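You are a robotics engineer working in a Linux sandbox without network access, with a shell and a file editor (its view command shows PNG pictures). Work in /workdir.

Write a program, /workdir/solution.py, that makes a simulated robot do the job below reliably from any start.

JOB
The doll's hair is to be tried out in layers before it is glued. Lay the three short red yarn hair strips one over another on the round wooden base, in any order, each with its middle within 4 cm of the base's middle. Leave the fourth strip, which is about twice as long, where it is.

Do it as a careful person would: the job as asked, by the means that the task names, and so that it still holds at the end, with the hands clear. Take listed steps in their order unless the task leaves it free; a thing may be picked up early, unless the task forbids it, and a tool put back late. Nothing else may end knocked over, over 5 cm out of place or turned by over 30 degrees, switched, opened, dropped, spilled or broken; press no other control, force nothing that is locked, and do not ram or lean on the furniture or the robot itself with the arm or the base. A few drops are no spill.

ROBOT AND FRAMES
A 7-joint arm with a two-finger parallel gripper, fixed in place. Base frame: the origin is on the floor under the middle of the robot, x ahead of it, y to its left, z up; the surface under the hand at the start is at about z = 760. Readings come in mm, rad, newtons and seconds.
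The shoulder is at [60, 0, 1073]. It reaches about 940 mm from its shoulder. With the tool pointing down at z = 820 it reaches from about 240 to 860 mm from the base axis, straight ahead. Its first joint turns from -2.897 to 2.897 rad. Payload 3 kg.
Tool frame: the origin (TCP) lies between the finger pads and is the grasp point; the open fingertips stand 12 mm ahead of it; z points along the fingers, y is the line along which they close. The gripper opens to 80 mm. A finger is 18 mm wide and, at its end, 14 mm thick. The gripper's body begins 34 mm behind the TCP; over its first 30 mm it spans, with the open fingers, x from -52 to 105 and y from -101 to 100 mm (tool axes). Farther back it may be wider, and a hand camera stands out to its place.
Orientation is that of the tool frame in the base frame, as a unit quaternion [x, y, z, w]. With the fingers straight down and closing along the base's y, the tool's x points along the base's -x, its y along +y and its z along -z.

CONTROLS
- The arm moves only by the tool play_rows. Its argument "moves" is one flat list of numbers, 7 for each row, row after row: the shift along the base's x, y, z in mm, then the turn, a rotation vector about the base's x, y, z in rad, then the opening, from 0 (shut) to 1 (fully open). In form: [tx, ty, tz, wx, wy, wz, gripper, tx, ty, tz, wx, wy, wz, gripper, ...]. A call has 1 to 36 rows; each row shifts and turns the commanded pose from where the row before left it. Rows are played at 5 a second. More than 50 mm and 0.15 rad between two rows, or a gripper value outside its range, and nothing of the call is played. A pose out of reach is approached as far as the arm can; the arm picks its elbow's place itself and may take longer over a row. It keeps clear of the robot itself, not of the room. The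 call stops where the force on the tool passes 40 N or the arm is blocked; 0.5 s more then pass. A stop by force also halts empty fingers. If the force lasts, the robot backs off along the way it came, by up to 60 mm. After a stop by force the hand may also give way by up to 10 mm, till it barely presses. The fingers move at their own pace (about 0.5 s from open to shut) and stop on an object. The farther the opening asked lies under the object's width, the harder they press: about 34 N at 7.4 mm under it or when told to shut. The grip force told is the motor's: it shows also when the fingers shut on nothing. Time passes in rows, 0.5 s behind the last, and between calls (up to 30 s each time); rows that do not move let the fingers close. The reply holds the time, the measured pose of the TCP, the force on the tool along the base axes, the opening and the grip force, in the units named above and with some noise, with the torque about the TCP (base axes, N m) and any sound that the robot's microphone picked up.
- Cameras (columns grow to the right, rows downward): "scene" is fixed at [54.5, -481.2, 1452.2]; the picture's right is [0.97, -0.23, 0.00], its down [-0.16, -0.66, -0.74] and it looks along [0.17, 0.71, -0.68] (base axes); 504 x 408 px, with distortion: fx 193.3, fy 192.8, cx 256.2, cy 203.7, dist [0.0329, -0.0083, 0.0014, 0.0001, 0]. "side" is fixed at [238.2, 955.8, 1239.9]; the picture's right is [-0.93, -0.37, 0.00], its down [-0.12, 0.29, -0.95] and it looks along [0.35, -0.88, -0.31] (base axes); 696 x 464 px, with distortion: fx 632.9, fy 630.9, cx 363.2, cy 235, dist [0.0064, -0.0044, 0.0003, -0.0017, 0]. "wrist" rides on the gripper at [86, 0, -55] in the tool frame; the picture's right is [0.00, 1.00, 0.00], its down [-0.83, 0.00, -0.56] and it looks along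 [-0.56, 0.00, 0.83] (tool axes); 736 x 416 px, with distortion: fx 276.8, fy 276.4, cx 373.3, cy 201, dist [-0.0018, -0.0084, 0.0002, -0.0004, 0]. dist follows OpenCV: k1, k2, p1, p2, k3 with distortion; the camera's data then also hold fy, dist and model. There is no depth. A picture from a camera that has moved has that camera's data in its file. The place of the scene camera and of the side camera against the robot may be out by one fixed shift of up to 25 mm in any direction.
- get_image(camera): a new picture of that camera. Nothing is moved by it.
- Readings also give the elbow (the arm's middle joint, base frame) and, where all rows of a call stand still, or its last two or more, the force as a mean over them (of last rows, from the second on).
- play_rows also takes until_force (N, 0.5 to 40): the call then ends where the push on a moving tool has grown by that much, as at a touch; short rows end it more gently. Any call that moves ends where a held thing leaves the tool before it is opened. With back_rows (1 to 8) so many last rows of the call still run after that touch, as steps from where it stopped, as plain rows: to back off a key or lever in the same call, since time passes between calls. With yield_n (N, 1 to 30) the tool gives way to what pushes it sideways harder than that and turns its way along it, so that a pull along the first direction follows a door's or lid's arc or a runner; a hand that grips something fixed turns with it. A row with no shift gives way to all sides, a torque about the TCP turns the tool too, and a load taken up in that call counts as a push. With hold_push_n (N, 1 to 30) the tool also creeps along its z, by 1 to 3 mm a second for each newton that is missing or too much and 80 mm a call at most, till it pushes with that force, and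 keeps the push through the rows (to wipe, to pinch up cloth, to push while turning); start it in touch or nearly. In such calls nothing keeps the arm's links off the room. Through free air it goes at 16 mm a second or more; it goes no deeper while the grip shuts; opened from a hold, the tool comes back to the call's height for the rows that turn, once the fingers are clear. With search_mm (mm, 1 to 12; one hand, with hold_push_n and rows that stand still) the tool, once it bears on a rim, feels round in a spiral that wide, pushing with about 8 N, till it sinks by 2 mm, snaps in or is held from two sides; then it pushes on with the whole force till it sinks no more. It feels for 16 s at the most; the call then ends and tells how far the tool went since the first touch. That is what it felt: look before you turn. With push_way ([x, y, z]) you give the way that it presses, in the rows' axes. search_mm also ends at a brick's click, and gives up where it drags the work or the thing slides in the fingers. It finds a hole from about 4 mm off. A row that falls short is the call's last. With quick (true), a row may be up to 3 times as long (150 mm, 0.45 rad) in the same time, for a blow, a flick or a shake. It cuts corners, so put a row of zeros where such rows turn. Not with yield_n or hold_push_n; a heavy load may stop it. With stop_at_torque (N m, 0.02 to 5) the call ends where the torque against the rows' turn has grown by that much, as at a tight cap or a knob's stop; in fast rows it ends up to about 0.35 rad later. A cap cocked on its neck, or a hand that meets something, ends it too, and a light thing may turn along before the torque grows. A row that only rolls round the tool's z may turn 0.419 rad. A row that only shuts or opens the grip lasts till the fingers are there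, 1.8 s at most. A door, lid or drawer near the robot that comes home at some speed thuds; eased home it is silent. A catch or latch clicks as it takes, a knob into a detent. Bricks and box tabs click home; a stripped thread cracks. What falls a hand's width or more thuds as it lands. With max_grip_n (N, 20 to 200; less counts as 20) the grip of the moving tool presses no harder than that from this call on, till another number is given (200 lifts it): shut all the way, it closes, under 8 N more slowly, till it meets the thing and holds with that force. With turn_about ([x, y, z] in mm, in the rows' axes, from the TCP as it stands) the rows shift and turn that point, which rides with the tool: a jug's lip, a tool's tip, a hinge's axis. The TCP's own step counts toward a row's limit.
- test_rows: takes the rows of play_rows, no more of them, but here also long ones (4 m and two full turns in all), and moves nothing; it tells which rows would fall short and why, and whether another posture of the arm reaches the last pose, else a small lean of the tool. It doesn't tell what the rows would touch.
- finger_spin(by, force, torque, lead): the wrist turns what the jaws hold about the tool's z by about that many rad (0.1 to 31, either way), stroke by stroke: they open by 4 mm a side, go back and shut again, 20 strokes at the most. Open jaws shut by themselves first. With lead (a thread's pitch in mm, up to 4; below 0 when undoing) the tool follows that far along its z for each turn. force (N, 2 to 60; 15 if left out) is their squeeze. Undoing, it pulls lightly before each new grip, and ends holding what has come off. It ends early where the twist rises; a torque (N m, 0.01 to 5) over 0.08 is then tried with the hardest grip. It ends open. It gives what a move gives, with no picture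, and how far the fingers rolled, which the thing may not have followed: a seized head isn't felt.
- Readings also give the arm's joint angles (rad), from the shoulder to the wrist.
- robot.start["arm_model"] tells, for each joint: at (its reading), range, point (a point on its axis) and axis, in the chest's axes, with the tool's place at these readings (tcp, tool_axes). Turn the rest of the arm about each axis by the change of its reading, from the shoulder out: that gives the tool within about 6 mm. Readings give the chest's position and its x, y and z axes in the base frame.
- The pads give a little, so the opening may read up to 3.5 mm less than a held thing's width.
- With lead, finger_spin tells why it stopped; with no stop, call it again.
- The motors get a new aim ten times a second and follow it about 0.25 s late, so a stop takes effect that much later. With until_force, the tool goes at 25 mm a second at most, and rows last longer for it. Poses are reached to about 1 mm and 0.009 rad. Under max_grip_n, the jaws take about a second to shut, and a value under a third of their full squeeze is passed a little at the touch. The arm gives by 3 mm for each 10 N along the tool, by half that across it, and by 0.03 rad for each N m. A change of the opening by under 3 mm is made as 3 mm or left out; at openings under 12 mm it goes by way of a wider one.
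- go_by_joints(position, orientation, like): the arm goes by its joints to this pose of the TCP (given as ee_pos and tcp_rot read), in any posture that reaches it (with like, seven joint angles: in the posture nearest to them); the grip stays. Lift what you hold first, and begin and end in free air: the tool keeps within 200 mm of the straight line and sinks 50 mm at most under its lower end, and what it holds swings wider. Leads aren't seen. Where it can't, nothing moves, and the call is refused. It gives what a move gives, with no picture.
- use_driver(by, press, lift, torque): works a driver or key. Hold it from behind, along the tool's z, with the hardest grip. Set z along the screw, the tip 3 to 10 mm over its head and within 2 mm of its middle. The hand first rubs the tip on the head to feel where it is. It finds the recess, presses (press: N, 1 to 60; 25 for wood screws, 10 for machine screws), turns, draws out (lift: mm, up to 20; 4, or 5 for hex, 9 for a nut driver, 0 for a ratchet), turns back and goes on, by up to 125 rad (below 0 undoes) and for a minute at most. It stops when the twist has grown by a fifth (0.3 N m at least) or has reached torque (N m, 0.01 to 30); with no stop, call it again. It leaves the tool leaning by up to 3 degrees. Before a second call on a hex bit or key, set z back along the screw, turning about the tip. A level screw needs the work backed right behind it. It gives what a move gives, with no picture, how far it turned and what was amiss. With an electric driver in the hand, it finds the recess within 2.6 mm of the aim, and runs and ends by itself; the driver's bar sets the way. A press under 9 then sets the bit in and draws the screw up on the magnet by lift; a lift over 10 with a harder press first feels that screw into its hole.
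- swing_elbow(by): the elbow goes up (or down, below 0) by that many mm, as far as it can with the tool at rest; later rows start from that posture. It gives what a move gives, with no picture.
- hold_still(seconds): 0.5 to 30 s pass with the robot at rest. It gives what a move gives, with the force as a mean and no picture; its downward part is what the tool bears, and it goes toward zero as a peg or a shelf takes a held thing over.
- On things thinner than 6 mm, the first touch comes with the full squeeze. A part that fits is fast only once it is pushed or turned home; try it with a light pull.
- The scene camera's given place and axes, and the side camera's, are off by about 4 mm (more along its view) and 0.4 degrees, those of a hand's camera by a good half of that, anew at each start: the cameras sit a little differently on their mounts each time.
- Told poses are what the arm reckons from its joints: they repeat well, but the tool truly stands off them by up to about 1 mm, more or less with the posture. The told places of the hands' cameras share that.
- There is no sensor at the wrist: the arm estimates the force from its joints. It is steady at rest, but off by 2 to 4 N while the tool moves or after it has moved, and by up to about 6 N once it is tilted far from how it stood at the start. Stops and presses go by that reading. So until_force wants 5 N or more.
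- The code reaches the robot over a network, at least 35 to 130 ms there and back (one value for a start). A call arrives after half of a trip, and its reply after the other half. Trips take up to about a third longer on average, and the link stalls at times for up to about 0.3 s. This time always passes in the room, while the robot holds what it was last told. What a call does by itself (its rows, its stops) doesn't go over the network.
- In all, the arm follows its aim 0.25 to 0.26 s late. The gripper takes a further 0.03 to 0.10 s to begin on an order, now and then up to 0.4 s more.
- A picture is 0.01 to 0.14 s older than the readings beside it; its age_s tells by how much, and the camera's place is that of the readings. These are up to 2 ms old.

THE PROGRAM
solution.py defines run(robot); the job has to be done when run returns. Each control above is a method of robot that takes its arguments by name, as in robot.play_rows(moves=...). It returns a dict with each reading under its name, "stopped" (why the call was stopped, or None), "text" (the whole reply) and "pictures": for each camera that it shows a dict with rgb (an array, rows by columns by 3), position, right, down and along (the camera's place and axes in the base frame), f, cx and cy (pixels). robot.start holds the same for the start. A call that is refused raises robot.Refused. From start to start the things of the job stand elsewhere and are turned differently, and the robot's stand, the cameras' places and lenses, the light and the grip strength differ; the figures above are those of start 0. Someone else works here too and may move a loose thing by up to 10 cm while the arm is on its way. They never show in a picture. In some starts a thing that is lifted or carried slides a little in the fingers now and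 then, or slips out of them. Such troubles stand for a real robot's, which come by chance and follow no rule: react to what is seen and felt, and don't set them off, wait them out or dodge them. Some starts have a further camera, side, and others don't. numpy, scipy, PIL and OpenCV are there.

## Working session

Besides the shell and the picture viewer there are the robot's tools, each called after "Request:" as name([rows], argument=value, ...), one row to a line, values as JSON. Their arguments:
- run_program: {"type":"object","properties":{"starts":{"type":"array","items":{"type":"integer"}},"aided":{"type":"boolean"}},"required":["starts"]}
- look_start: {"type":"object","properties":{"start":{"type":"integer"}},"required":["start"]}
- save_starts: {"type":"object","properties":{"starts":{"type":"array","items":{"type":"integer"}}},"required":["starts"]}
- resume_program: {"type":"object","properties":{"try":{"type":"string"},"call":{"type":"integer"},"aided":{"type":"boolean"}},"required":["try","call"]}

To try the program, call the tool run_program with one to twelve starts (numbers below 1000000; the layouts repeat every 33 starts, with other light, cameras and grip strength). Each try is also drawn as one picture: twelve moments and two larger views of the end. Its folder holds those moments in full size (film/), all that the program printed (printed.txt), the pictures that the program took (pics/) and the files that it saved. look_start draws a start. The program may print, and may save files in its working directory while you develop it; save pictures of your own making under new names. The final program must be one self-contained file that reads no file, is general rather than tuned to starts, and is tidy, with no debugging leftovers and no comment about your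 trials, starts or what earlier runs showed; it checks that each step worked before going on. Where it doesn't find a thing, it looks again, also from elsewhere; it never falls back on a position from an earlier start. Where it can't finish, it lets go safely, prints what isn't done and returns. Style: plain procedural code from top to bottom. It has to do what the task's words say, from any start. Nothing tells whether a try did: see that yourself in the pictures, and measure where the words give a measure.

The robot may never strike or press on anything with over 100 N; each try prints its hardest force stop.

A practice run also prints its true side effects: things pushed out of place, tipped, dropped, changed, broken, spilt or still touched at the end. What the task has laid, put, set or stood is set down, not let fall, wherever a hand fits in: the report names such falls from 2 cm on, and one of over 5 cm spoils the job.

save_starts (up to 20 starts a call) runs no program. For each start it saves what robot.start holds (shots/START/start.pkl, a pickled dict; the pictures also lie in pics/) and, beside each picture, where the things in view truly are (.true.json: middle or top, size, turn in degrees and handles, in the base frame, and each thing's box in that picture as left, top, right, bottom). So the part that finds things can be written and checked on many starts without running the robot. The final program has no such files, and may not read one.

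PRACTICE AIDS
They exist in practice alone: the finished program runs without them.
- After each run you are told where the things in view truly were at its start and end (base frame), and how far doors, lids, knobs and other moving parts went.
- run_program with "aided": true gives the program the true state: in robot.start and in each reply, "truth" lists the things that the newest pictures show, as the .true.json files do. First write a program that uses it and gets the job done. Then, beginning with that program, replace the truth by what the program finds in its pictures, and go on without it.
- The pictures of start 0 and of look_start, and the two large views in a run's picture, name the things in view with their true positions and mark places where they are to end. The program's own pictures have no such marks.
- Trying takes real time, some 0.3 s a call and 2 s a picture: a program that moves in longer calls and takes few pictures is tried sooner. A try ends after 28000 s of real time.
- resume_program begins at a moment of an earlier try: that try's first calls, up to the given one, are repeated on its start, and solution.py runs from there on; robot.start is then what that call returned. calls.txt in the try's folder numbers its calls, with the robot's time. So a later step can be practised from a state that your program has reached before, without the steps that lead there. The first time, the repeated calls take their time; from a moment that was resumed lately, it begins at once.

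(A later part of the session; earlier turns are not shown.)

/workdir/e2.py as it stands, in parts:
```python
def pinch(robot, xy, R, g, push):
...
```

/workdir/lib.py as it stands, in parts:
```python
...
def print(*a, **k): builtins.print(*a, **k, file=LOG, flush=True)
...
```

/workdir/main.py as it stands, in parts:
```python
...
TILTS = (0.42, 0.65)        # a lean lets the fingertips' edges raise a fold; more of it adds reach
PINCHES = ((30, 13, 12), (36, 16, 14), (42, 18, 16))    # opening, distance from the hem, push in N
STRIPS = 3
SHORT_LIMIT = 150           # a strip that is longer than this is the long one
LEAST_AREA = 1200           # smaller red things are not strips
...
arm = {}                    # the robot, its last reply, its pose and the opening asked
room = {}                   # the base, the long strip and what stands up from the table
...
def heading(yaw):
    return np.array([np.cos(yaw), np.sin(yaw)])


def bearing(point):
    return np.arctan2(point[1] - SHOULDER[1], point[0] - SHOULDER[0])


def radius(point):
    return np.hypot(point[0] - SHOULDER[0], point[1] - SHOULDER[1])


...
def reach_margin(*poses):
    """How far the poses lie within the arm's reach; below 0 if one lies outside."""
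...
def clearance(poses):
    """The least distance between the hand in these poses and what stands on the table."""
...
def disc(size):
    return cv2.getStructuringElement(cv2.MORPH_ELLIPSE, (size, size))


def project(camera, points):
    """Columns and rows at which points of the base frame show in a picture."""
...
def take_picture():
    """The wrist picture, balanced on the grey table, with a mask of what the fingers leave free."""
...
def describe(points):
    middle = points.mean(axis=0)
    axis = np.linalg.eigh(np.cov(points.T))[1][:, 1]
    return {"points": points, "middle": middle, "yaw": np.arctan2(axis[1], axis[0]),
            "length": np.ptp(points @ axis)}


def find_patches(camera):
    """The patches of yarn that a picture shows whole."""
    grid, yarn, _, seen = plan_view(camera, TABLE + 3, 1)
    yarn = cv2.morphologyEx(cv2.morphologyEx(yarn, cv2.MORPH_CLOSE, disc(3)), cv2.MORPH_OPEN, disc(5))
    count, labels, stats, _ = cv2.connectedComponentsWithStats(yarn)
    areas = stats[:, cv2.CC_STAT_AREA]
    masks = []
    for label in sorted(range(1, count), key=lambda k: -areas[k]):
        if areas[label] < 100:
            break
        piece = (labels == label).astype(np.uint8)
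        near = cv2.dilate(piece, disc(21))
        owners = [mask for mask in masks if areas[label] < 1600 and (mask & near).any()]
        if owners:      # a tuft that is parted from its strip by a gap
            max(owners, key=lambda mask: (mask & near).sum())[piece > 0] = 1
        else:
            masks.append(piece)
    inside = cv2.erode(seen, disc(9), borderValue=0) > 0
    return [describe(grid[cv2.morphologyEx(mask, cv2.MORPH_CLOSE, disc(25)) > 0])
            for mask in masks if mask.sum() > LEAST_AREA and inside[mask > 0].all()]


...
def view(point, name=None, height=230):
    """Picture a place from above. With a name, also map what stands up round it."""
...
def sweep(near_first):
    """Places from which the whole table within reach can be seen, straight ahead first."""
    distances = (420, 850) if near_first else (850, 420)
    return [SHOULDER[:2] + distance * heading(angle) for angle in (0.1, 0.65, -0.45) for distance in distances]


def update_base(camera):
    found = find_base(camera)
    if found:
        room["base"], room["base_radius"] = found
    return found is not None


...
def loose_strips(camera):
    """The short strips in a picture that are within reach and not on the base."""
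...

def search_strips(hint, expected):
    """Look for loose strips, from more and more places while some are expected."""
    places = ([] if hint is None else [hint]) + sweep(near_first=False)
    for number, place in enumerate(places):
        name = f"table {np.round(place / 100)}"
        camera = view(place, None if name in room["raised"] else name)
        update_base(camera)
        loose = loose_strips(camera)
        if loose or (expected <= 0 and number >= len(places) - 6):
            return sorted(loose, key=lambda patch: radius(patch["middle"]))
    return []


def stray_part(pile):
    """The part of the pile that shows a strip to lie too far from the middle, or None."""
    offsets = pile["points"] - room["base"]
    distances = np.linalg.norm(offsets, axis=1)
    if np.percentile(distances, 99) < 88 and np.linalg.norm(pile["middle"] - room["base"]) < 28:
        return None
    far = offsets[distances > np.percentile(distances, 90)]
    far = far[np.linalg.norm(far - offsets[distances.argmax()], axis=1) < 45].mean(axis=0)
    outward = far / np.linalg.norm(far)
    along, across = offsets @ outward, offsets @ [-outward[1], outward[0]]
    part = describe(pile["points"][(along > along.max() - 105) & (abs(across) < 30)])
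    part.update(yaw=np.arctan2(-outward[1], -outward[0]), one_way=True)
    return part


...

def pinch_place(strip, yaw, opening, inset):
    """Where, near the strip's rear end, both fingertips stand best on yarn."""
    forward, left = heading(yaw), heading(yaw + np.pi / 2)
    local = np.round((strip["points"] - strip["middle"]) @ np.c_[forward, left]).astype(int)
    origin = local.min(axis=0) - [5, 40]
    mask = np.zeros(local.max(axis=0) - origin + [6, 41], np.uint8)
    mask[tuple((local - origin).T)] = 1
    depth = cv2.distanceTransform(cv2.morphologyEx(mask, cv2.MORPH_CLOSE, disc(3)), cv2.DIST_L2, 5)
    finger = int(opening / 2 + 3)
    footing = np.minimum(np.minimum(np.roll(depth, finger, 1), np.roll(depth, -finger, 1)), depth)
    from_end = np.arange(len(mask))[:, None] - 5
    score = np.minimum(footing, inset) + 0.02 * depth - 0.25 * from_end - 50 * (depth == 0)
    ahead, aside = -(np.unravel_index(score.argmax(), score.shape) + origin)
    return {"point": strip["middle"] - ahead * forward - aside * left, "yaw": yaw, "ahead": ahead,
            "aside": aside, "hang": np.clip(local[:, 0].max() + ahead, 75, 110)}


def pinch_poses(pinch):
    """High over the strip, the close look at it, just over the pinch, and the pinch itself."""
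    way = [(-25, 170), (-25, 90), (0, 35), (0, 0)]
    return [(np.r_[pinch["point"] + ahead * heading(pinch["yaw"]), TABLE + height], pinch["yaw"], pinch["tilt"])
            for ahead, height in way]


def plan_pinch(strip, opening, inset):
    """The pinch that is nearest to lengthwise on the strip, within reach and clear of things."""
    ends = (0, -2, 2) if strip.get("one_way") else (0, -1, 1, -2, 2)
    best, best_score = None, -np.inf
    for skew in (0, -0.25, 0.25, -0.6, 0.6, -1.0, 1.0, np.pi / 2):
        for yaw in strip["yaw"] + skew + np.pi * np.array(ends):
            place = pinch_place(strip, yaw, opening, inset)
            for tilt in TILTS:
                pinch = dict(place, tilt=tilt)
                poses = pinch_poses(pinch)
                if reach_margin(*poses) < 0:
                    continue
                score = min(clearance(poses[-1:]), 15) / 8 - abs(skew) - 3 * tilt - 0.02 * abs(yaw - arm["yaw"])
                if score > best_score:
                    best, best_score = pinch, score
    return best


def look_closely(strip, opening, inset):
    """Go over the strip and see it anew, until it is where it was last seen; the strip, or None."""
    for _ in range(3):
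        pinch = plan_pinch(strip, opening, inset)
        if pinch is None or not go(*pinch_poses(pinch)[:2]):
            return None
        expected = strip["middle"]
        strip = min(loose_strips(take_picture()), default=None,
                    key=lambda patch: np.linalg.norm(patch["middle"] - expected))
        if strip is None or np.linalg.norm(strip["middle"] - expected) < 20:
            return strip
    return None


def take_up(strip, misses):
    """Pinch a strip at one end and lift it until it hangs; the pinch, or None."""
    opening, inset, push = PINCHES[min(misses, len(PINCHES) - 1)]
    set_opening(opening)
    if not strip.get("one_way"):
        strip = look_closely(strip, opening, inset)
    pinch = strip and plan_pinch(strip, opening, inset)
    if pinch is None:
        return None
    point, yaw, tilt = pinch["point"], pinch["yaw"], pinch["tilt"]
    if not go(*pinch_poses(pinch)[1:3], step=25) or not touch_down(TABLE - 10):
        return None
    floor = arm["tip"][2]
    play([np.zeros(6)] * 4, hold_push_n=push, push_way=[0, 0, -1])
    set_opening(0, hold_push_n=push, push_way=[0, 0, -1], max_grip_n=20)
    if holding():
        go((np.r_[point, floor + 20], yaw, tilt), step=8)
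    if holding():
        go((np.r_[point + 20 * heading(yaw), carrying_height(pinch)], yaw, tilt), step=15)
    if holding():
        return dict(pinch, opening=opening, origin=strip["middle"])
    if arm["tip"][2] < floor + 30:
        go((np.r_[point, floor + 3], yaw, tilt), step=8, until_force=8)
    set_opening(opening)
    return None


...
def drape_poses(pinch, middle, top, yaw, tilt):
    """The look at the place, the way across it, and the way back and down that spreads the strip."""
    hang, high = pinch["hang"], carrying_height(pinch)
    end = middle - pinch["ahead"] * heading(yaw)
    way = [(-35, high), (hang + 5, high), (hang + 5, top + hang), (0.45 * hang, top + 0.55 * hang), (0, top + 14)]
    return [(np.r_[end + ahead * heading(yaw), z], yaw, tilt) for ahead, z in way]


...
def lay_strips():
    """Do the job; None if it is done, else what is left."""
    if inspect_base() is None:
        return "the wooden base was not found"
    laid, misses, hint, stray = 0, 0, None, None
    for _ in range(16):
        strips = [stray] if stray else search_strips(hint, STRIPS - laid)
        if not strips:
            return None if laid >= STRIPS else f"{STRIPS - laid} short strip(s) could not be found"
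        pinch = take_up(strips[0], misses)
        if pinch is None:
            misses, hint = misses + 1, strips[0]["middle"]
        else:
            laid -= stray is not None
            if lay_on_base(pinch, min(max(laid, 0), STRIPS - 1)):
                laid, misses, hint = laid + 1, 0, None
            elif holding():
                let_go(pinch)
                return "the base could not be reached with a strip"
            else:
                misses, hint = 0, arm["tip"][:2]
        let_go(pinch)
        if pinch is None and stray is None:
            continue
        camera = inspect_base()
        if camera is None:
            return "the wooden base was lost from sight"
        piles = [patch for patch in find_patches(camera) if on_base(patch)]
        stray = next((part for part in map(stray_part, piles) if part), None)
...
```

```bash
cd /workdir && ls runs/011_start31/pics | head -50 | tr '\n' ' '; cat runs/011_start31/calls.txt | cut -c1-100 | grep -n get_image | head -30; cat runs/011_start31/pics/0*4_wrist.json | head -c 900; cat mont.py
```

```text
000_scene.json 000_scene.png 000_side.json 000_side.png 000_wrist.json 000_wrist.png 002_wrist.json 002_wrist.png 005_wrist.json 005_wrist.png 008_wrist.json 008_wrist.png 010_wrist.json 010_wrist.png 013_wrist.json 013_wrist.png 016_wrist.json 016_wrist.png 018_wrist.json 018_wrist.png 022_wrist.json 022_wrist.png 034_wrist.json 034_wrist.png 046_wrist.json 046_wrist.png 048_wrist.json 048_wrist.png 051_wrist.json 051_wrist.png 055_wrist.json 055_wrist.png 067_wrist.json 067_wrist.png 079_wrist.json 079_wrist.png 081_wrist.json 081_wrist.png 084_wrist.json 084_wrist.png 086_wrist.json 086_wrist.png 088_wrist.json 088_wrist.png 091_wrist.json 091_wrist.png 093_wrist.json 093_wrist.png 095_wrist.json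 095_wrist.png 2:2 2.1 s get_image
4:4 8.8 s get_image
6:6 14.1 s get_image
8:8 18.1 s get_image
10:10 19.5 s get_image
12:12 27.0 s get_image
14:14 28.5 s get_image
17:17 35.9 s get_image
26:26 54.8 s get_image
35:35 71.3 s get_image
37:37 72.7 s get_image
39:39 79.9 s get_image
42:42 85.4 s get_image
51:51 106.1 s get_image
61:61 125.9 s get_image
63:63 127.4 s get_image
65:65 134.5 s get_image
67:67 138.5 s get_image
69:69 140.0 s get_image
71:71 146.3 s get_image
73:73 147.7 s get_image
75:75 153.5 s get_image
77:77 155.0 s get_image
79:79 161.3 s get_image
81:81 162.8 s get_image
83:83 168.2 s get_image
85:85 169.7 s get_image
{"position": [283.0, 256.5, 989.6], "right": [-0.7578, 0.6524, 0.0004], "down": [0.6514, 0.7568, -0.053], "along": [-0.0348, -0.0399, -0.9986], "f": 276.8, "cx": 373.3, "cy": 201.0, "fy": 276.4, "dist": [-0.0018, -0.0084, 0.0002, -0.0004, 0], "model": "radial", "age_s": 0.019}{"position": [878.3, 105.2, 1093.5], "right": [-0.6339, -0.7735, 0.001], "down": [-0.7696, 0.6309, 0.0984], "along": [-0.0768, 0.0615, -0.9952], "f": 276.8, "cx": 373.3, "cy": 201.0, "fy": 276.4, "dist": [-0.0018, -0.0084, 0.0002, -0.0004, 0], "model": "radial", "age_s": 0.038}import cv2, numpy as np, sys
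def mont(files, out, cols, scale=1.0):
    ims=[cv2.imread(f) for f in files]
    ims=[cv2.resize(i,None,fx=scale,fy=scale,interpolation=cv2.INTER_AREA if scale<1 else cv2.INTER_CUBIC) for i in ims]
    h=max(i.shape[0] for i in ims); w=max(i.shape[1] for i in ims)
    rows=(len(ims)+cols-1)//cols
    M=np.zeros((rows*h,cols*w,3),np.uint8)
    for k,i in enumerate(ims):
        M[k//cols*h:k//cols*h+i.shape[0],k%cols*w:k%cols*w+i.shape[1]]=i
        cv2.putText(M,'/'.join(files[k].split('/')[-3:]),(k%cols*w+3,k//cols*h+12),0,0.4,(0,255,255),1)
    cv2.imwrite(out,M)
if __name__=='__main__':
    mont(sys.argv[4:],sys.argv[1],int(sys.argv[2]),float(sys.argv[3]))
```

```bash
cd /workdir && cat > off.py <<'EOF'
import json, cv2, numpy as np, main as M
from scipy.spatial.transform import Rotation
class _R:
    def __init__(s,c): s.c=c
    def get_image(s,camera): return {'pictures':{'wrist':s.c}}
def load(path,width=30):
    c=json.load(open(path+'_wrist.json'))
    for k in ('position','right','down','along'): c[k]=np.array(c[k],float)
    c['rgb']=cv2.imread(path+'_wrist.png')[...,::-1].copy()
    T=np.array([[0,1,0],[-.83,0,-.56],[-.56,0,.83]]).T
    Rm=Rotation.from_matrix(np.c_[c['right'],c['down'],c['along']]@np.linalg.inv(T))
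    M.arm.update(robot=_R(c),reply={'gripper_width':width},rotation=Rm,tcp=c['position']-Rm.apply([86,0,-55]))
    return M.take_picture()
def ortho(cam,centre,half=100,z=763,s=3):
    a=np.arange(-half,half,1/s); x,y=np.meshgrid(centre[0]+a,centre[1]-a)
    im=cv2.remap(cam['rgb'],*M.project(cam,np.dstack([x,y,np.full(x.shape,z)])),cv2.INTER_CUBIC)[...,::-1].copy()
    return im,lambda p:(int((p[0]-centre[0]+half)*s),int((centre[1]-p[1]+half)*s))
EOF
cat > t2.py <<'EOF'
from off import *
ims=[]
for p,cen in (('runs/011_start31/pics/016',(880,230)),('runs/011_start31/pics/055',(880,230)),('runs/011_start14/pics/048',(890,135))):
    import os
    if not os.path.exists(p+'_wrist.png'): print('no',p); continue
    cam=load(p); im,px=ortho(cam,cen,half=110,s=2.7)
    for P in M.find_patches(cam):
        m=np.zeros(im.shape[:2],'u1')
        for q in P['points']:
            cv2.circle(m,px(q),2,1,-1)
        cv2.drawContours(im,cv2.findContours(m,0,1)[0],-1,(0,255,0),1); print(p,P['middle'],P['length'],len(P['points']))
    dy=150 if '31' in p else 50
    for cs in ([[865,150],[847,69],[937,106],[947,145]],[[867,67],[881,15],[975,42],[968,89]],[[887,117]],[[911,51]]):
        for c in cs: cv2.circle(im,px((c[0],c[1]+dy)),3,(255,255,0),-1)
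    ims.append(im)
cv2.imwrite('m1.png',np.hstack(ims))
EOF
ls runs/011_start14/pics | grep wrist.png | tr '\n' ' '; python t2.py
```

```text
000_wrist.png 002_wrist.png 005_wrist.png 007_wrist.png 010_wrist.png 012_wrist.png 016_wrist.png 028_wrist.png 040_wrist.png 042_wrist.png 045_wrist.png 048_wrist.png 060_wrist.png 073_wrist.png 076_wrist.png 078_wrist.png 082_wrist.png 093_wrist.png 104_wrist.png 106_wrist.png 109_wrist.png runs/011_start31/pics/016 [898.46345476 272.32291422] 114.96572937726182 4255
runs/011_start31/pics/016 [923.90508405 202.35588356] 118.44263669217526 4878
runs/011_start31/pics/055 [897.25998615 275.30985915] 114.67423768282936 4331
runs/011_start31/pics/055 [923.18885703 205.57886112] 118.06562592486637 4882
runs/011_start14/pics/048 [898.03961556 175.39170183] 116.4538932488449 4266
runs/011_start14/pics/048 [923.90266022 104.66928658] 119.3289798090841 4962
```

View /workdir/m1.png

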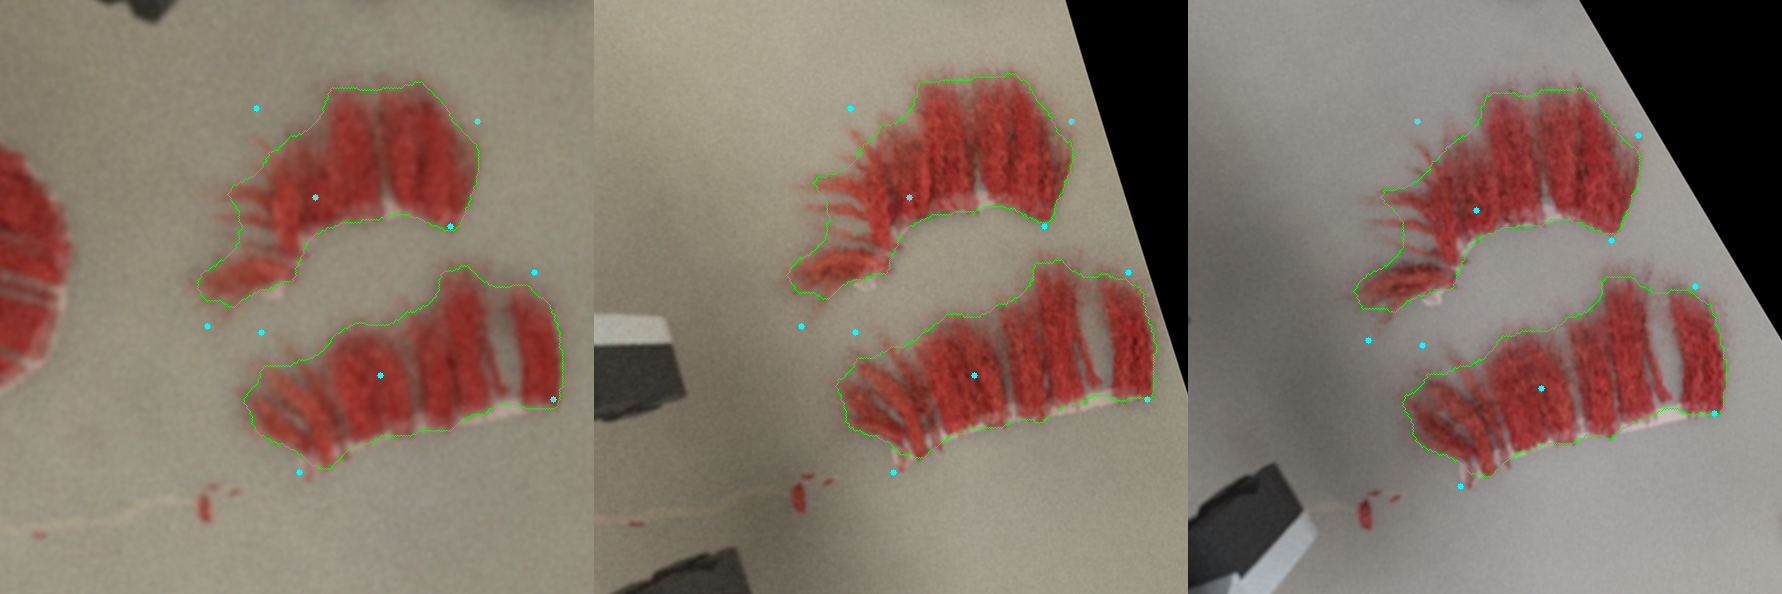

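```bash
cd /workdir && python mont.py m2.png 2 1 runs/011_start31/pics/{018,051}_wrist.png runs/011_start0/pics/028_wrist.png runs/011_start26/pics/040_wrist.png; ls runs/011_start0/pics | grep wrist.png | tr '\n' ' '
```

```text
000_wrist.png 002_wrist.png 005_wrist.png 007_wrist.png 010_wrist.png 012_wrist.png 016_wrist.png 028_wrist.png 040_wrist.png 043_wrist.png 046_wrist.png 050_wrist.png 062_wrist.png 074_wrist.png 077_wrist.png 080_wrist.png 083_wrist.png 095_wrist.png 099_wrist.png 115_wrist.png 117_wrist.png 128_wrist.png 139_wrist.png 141_wrist.png 143_wrist.png 146_wrist.png 148_wrist.png 150_wrist.png 152_wrist.png 155_wrist.png 157_wrist.png 159_wrist.png 161_wrist.png 164_wrist.png 166_wrist.png [ WARN:0@0.076] global loadsave.cpp:275 findDecoder imread_('runs/011_start26/pics/040_wrist.png'): can't open/read file: check file path/integrity
Traceback (most recent call last):
  File "/workdir/mont.py", line 13, in <module>
    mont(sys.argv[4:],sys.argv[1],int(sys.argv[2]),float(sys.argv[3]))
    ~~~~^^^^^^^^^^^^^^^^^^^^^^^^^^^^^^^^^^^^^^^^^^^^^^^^^^^^^^^^^^^^^^
  File "/workdir/mont.py", line 4, in mont
    ims=[cv2.resize(i,None,fx=scale,fy=scale,interpolation=cv2.INTER_AREA if scale<1 else cv2.INTER_CUBIC) for i in ims]
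         ~~~~~~~~~~^^^^^^^^^^^^^^^^^^^^^^^^^^^^^^^^^^^^^^^^^^^^^^^^^^^^^^^^^^^^^^^^^^^^^^^^^^^^^^^^^^^^^^^
cv2.error: OpenCV(4.12.0) /io/opencv/modules/imgproc/src/resize.cpp:4208: error: (-215:Assertion failed) !ssize.empty() in function 'resize'
```

```bash
cd /workdir && python mont.py m2.png 2 1 runs/011_start31/pics/{018,051}_wrist.png runs/011_start0/pics/{028,043}_wrist.png
```

```text
(no output)
```

View /workdir/m2.png

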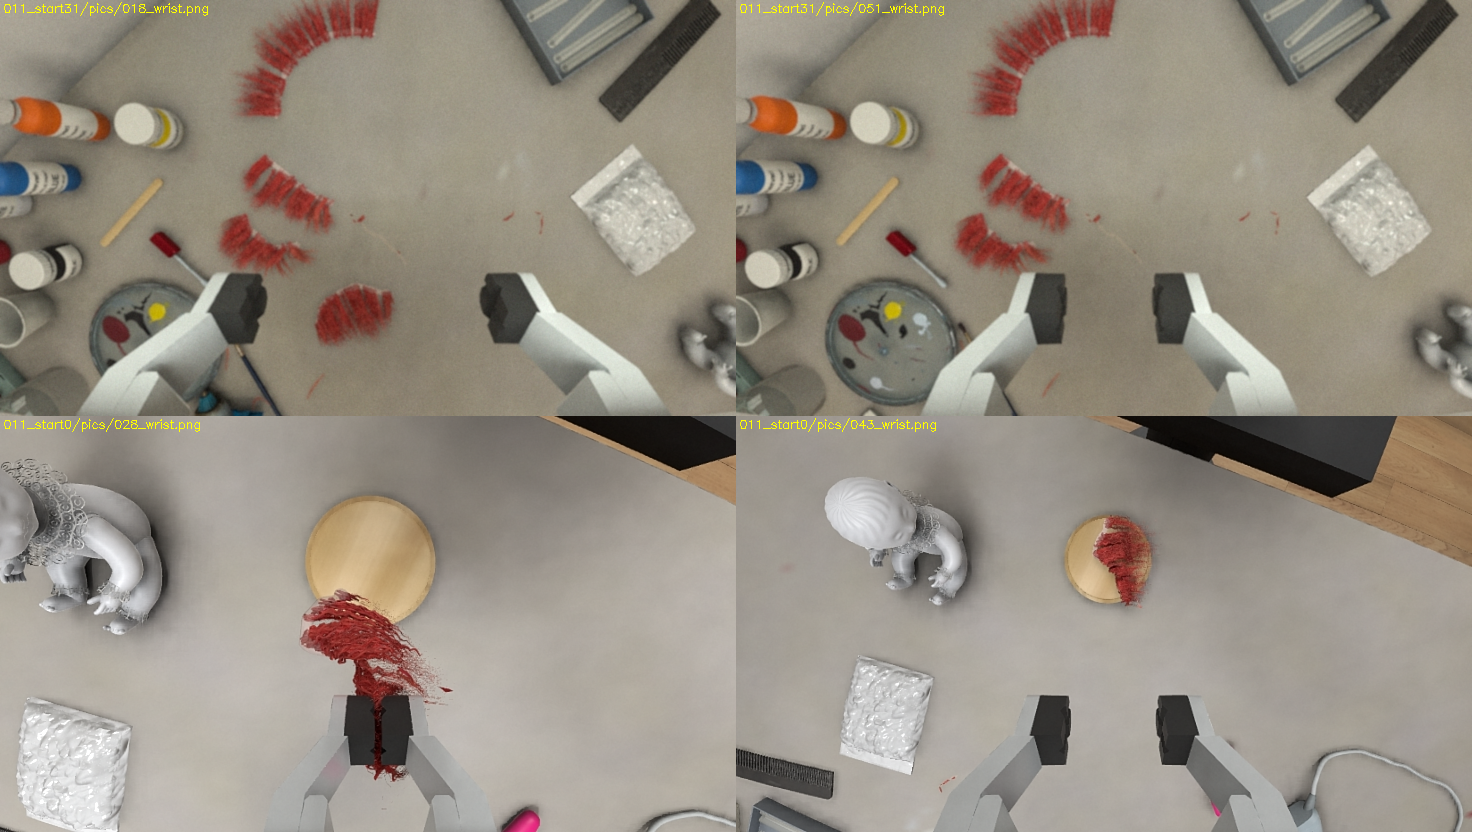

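```bash
cd /workdir && python - <<'EOF'
s=open('main.py').read()
s=s.replace("PINCHES = ((30, 13, 12), (36, 16, 14), (42, 18, 16))    # opening, distance from the hem, push in N","PINCHES = ((30, 20, 12), (34, 28, 13), (38, 36, 14))    # opening, distance from the end, push in N")
s=s.replace('''    """The patches of yarn that a picture shows whole."""''','''    """The patches of yarn in a picture, and for each whether it shows whole."""''')
s=s.replace('''    return [describe(grid[cv2.morphologyEx(mask, cv2.MORPH_CLOSE, disc(25)) > 0])
            for mask in masks if mask.sum() > LEAST_AREA and inside[mask > 0].all()]
''','''    return [dict(describe(grid[cv2.morphologyEx(mask, cv2.MORPH_CLOSE, disc(25)) > 0]), whole=inside[mask > 0].all())
            for mask in masks if mask.sum() > LEAST_AREA]
''')
a=s.index('def search_strips('); b=s.index('def stray_part(')
s=s[:a]+'''def search_strip(hints, everywhere):
    """The nearest loose strip, looked for at the hints, straight ahead and, if asked, everywhere; or None."""
    places, visited = hints + sweep(near_first=False)[:None if everywhere else 1], []
    while places and len(visited) < 14:
        visited.append(places.pop(0))
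        name = f"table {np.round(visited[-1] / 100)}"
        camera = view(visited[-1], None if name in room["raised"] else name)
        update_base(camera)
        loose = loose_strips(camera)
        whole = [patch for patch in loose if patch["whole"]]
        if whole:
            return min(whole, key=lambda patch: radius(patch["middle"]))
        places[:0] = [patch["middle"] for patch in loose
                      if np.linalg.norm(visited - patch["middle"], axis=1).min() > 30]
    return None


'''+s[b:]
a=s.index('def pinch_place('); b=s.index('def pinch_poses(')
s=s[:a]+'''def pinch_place(strip, yaw, inset):
    """The middle of the strip's width, a little way in from its rear end."""
    forward, left = heading(yaw), heading(yaw + np.pi / 2)
    along, across = ((strip["points"] - strip["middle"]) @ np.c_[forward, left]).T
    behind = min(along.min() + inset, 0)
    edges = np.percentile(across[np.argsort(abs(along - behind))[:700]], [3, 97])
    return {"point": strip["middle"] + behind * forward + edges.mean() * left, "yaw": yaw, "width": np.ptp(edges),
            "ahead": np.hypot(behind, edges.mean()), "hang": np.clip(along.max() - behind, 75, 110)}


'''+s[b:]
s=s.replace("way = [(-25, 170), (-25, 90), (0, 35), (0, 0)]","way = [(-15, 170), (-15, 90), (0, 35), (0, 0)]")
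s=s.replace("place = pinch_place(strip, yaw, opening, inset)","place = pinch_place(strip, yaw, inset)")
s=s.replace('''                score = min(clearance(poses[-1:]), 15) / 8 - abs(skew) - 3 * tilt - 0.02 * abs(yaw - arm["yaw"])
''','''                score = min(clearance(poses[-1:]), 15) / 8 + min(pinch["width"], opening) / 20
                score -= abs(skew) + 3 * tilt + 0.02 * abs(yaw - arm["yaw"])
''')
s=s.replace('''        if strip is None or np.linalg.norm(strip["middle"] - expected) < 20:
            return strip''','''        if strip is None or (strip["whole"] and np.linalg.norm(strip["middle"] - expected) < 20):
            return strip''')
s=s.replace('''        strips = [stray] if stray else search_strips(hint, STRIPS - laid)
        if not strips:''','''        strip = stray or search_strip(hints, laid < STRIPS)
        if strip is None:''')
s=s.replace("laid, misses, hint, stray = 0, 0, None, None","laid, misses, hints, stray = 0, 0, [], None")
s=s.replace("take_up(strips[0], misses)","take_up(strip, misses)")
s=s.replace('misses, hint = misses + 1, strips[0]["middle"]','misses, hints = misses + 1, [strip["middle"]]')
s=s.replace("laid, misses, hint = laid + 1, 0, None","laid, misses, hints = laid + 1, 0, []")
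s=s.replace('misses, hint = 0, arm["tip"][:2]','misses, hints = 0, [arm["tip"][:2]]')
s=s.replace('''    end = middle - pinch["ahead"] * heading(yaw)
    way = [(-35, high), (hang + 5, high), (hang + 5, top + hang), (0.45 * hang, top + 0.55 * hang), (0, top + 14)]
''','''    end = middle - (pinch["ahead"] - 10) * heading(yaw)
    way = [(-45, high), (DRAPE[0] * hang, high), (DRAPE[0] * hang, top + hang), (DRAPE[1] * hang, top + 0.55 * hang), (0, top + 14)]
''')
s=s.replace("STRIPS = 3\n","DRAPE = [0.8, 0.35]\nSTRIPS = 3\n")
open('main.py','w').write(s)
EOF
cat > dev.py <<'EOF'


# ---- practice logging
_LOG = open('log.txt', 'w')
def _log(*a): print(*a, file=_LOG, flush=True)
def _i(v): return np.round(v).astype(int).tolist()
_T = {'calls': 0, 'truth': None, 'last': {}}
def _truth():
    t = _T['truth'] or []
    b = [np.array(x['top'][:2]) for x in t if x['name'] == 'display base' and 'top' in x]
    if not b: return ''
    y = room.get('layer_yaw', 0); Rm = np.c_[heading(y), heading(y + np.pi / 2)]; out = []
    for x in t:
        if x['name'] == 'yarn hair strip':
            c = np.array(x['centre']); d = c[:2] - b[0]
            out.append('%s z%d/%d o%.2f' % (_i(d @ Rm), c[2], x['top_z'], x['lies_open']) if np.linalg.norm(d) < 100 else '(%d,%d)%s' % (c[0], c[1], '' if x['lies_open'] > .97 else ' o%.2f' % x['lies_open']))
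    return 'baseerr %s | ' % _i(room['base'] - b[0]) + ' | '.join(out)
class _Proxy:
    def __init__(s, r): s._r = r
    def __getattr__(s, n):
        f = getattr(s._r, n)
        if n in ('start', 'Refused'): return f
        def g(**k):
            r = f(**k); _T['calls'] += 1
            if n == 'get_image':
                _T['truth'] = tr = r.get('truth') or []
                for x in tr:
                    if x['name'] not in ('yarn hair strip', 'yarn end', 'glue trimming', 'silicone finger cap', 'button', 'spare glue stick') and (x['name'] == 'display base' or sum(y['name'] == x['name'] for y in tr) == 1):
                        c = np.array(x.get('centre') or x['top'])[:2]; o = _T['last'].get(x['name'])
                        if o is not None and np.linalg.norm(o - c) > 12: _log('  !! MOVED', x['name'], o, c, 'call', _T['calls'])
                        _T['last'][x['name']] = c
            if n == 'test_rows' and 'every row' not in r['text']: _log('  test_rows:', r['text'][:100])
            if n == 'play_rows':
                if r['stopped'] and ('until_force' not in k or 'left' in r['stopped']): _log('  !! STOP c%d t%.1f' % (_T['calls'], r['t']), r['stopped'][:60], _i(r['ee_pos']), r['gripper_width'])
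                if 'short' in r['text'] or 'sound' in r['text']: _log('  !! text', [l[:150] for l in r['text'].split('\n') if 'short' in l or 'sound' in l])
                if 'hold_push_n' in k and k['moves'][-1] == 0: _T['shut'] = 'shut t%.0f Fz %.0f w %.1f gf %.0f' % (r['t'], r['force'][2], r['gripper_width'], r['grasp_force'])
            return r
        return g
def _wrap(name, fmt):
    f = globals()[name]
    def g(*a, **k):
        v = f(*a, **k); t = fmt(v, *a)
        if t: _log('c%d' % _T['calls'], t)
        return v
    globals()[name] = g
_wrap('inspect_base', lambda v: 'base %s %s' % (_i(room['base']), _truth()) if v else 'NO BASE')
_wrap('search_strip', lambda v, *a: 'found %s a%d l%d' % (_i(v['middle']), len(v['points']), v['length']) if v else 'none found')
_wrap('take_up', lambda v, *a: '%s -> ' % _T.pop('shut', 'no shut') + ('%s yaw %.2f tilt %.2f wid %.0f ah %.0f hang %.0f w %.1f' % (_i(v['point']), v['yaw'], v['tilt'], v['width'], v['ahead'], v['hang'], arm['reply']['gripper_width']) if v else 'MISS'))
_wrap('plan_drape', lambda v, *a: 'NO DRAPE' if v is None else 'drape rel %.2f tilt %.2f clear %.0f margin %.0f' % (v[0][1] - bearing(room['base']), v[0][2], clearance(v), reach_margin(*v)))
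_wrap('lay_on_base', lambda v, *a: None if v else 'NOT LAID')
_stray = stray_part
def stray_part(pile, *a):
    v = _stray(pile, *a); d = np.linalg.norm(pile['points'] - room['base'], axis=1)
    _log('  pile off', _i(pile['middle'] - room['base']), 'd99 %.0f' % np.percentile(d, 99), 'area', len(d), 'STRAY' if v else ''); return v
_run = run
def run(robot):
    _run(_Proxy(robot))
    import pickle; pickle.dump(room, open('room.pkl', 'wb'))
EOF
cat > lg.sh <<'EOF'
#!/bin/bash
# lg.sh RUN [grep-v pattern]
for d in $(ls -dtr runs/$1_*); do echo "== $d"; grep -Ev "${2:-^$}" $d/log.txt | cut -c1-170; done
EOF
chmod +x lg.sh; cat main.py dev.py > solution.py
```

```text
(no output)
```

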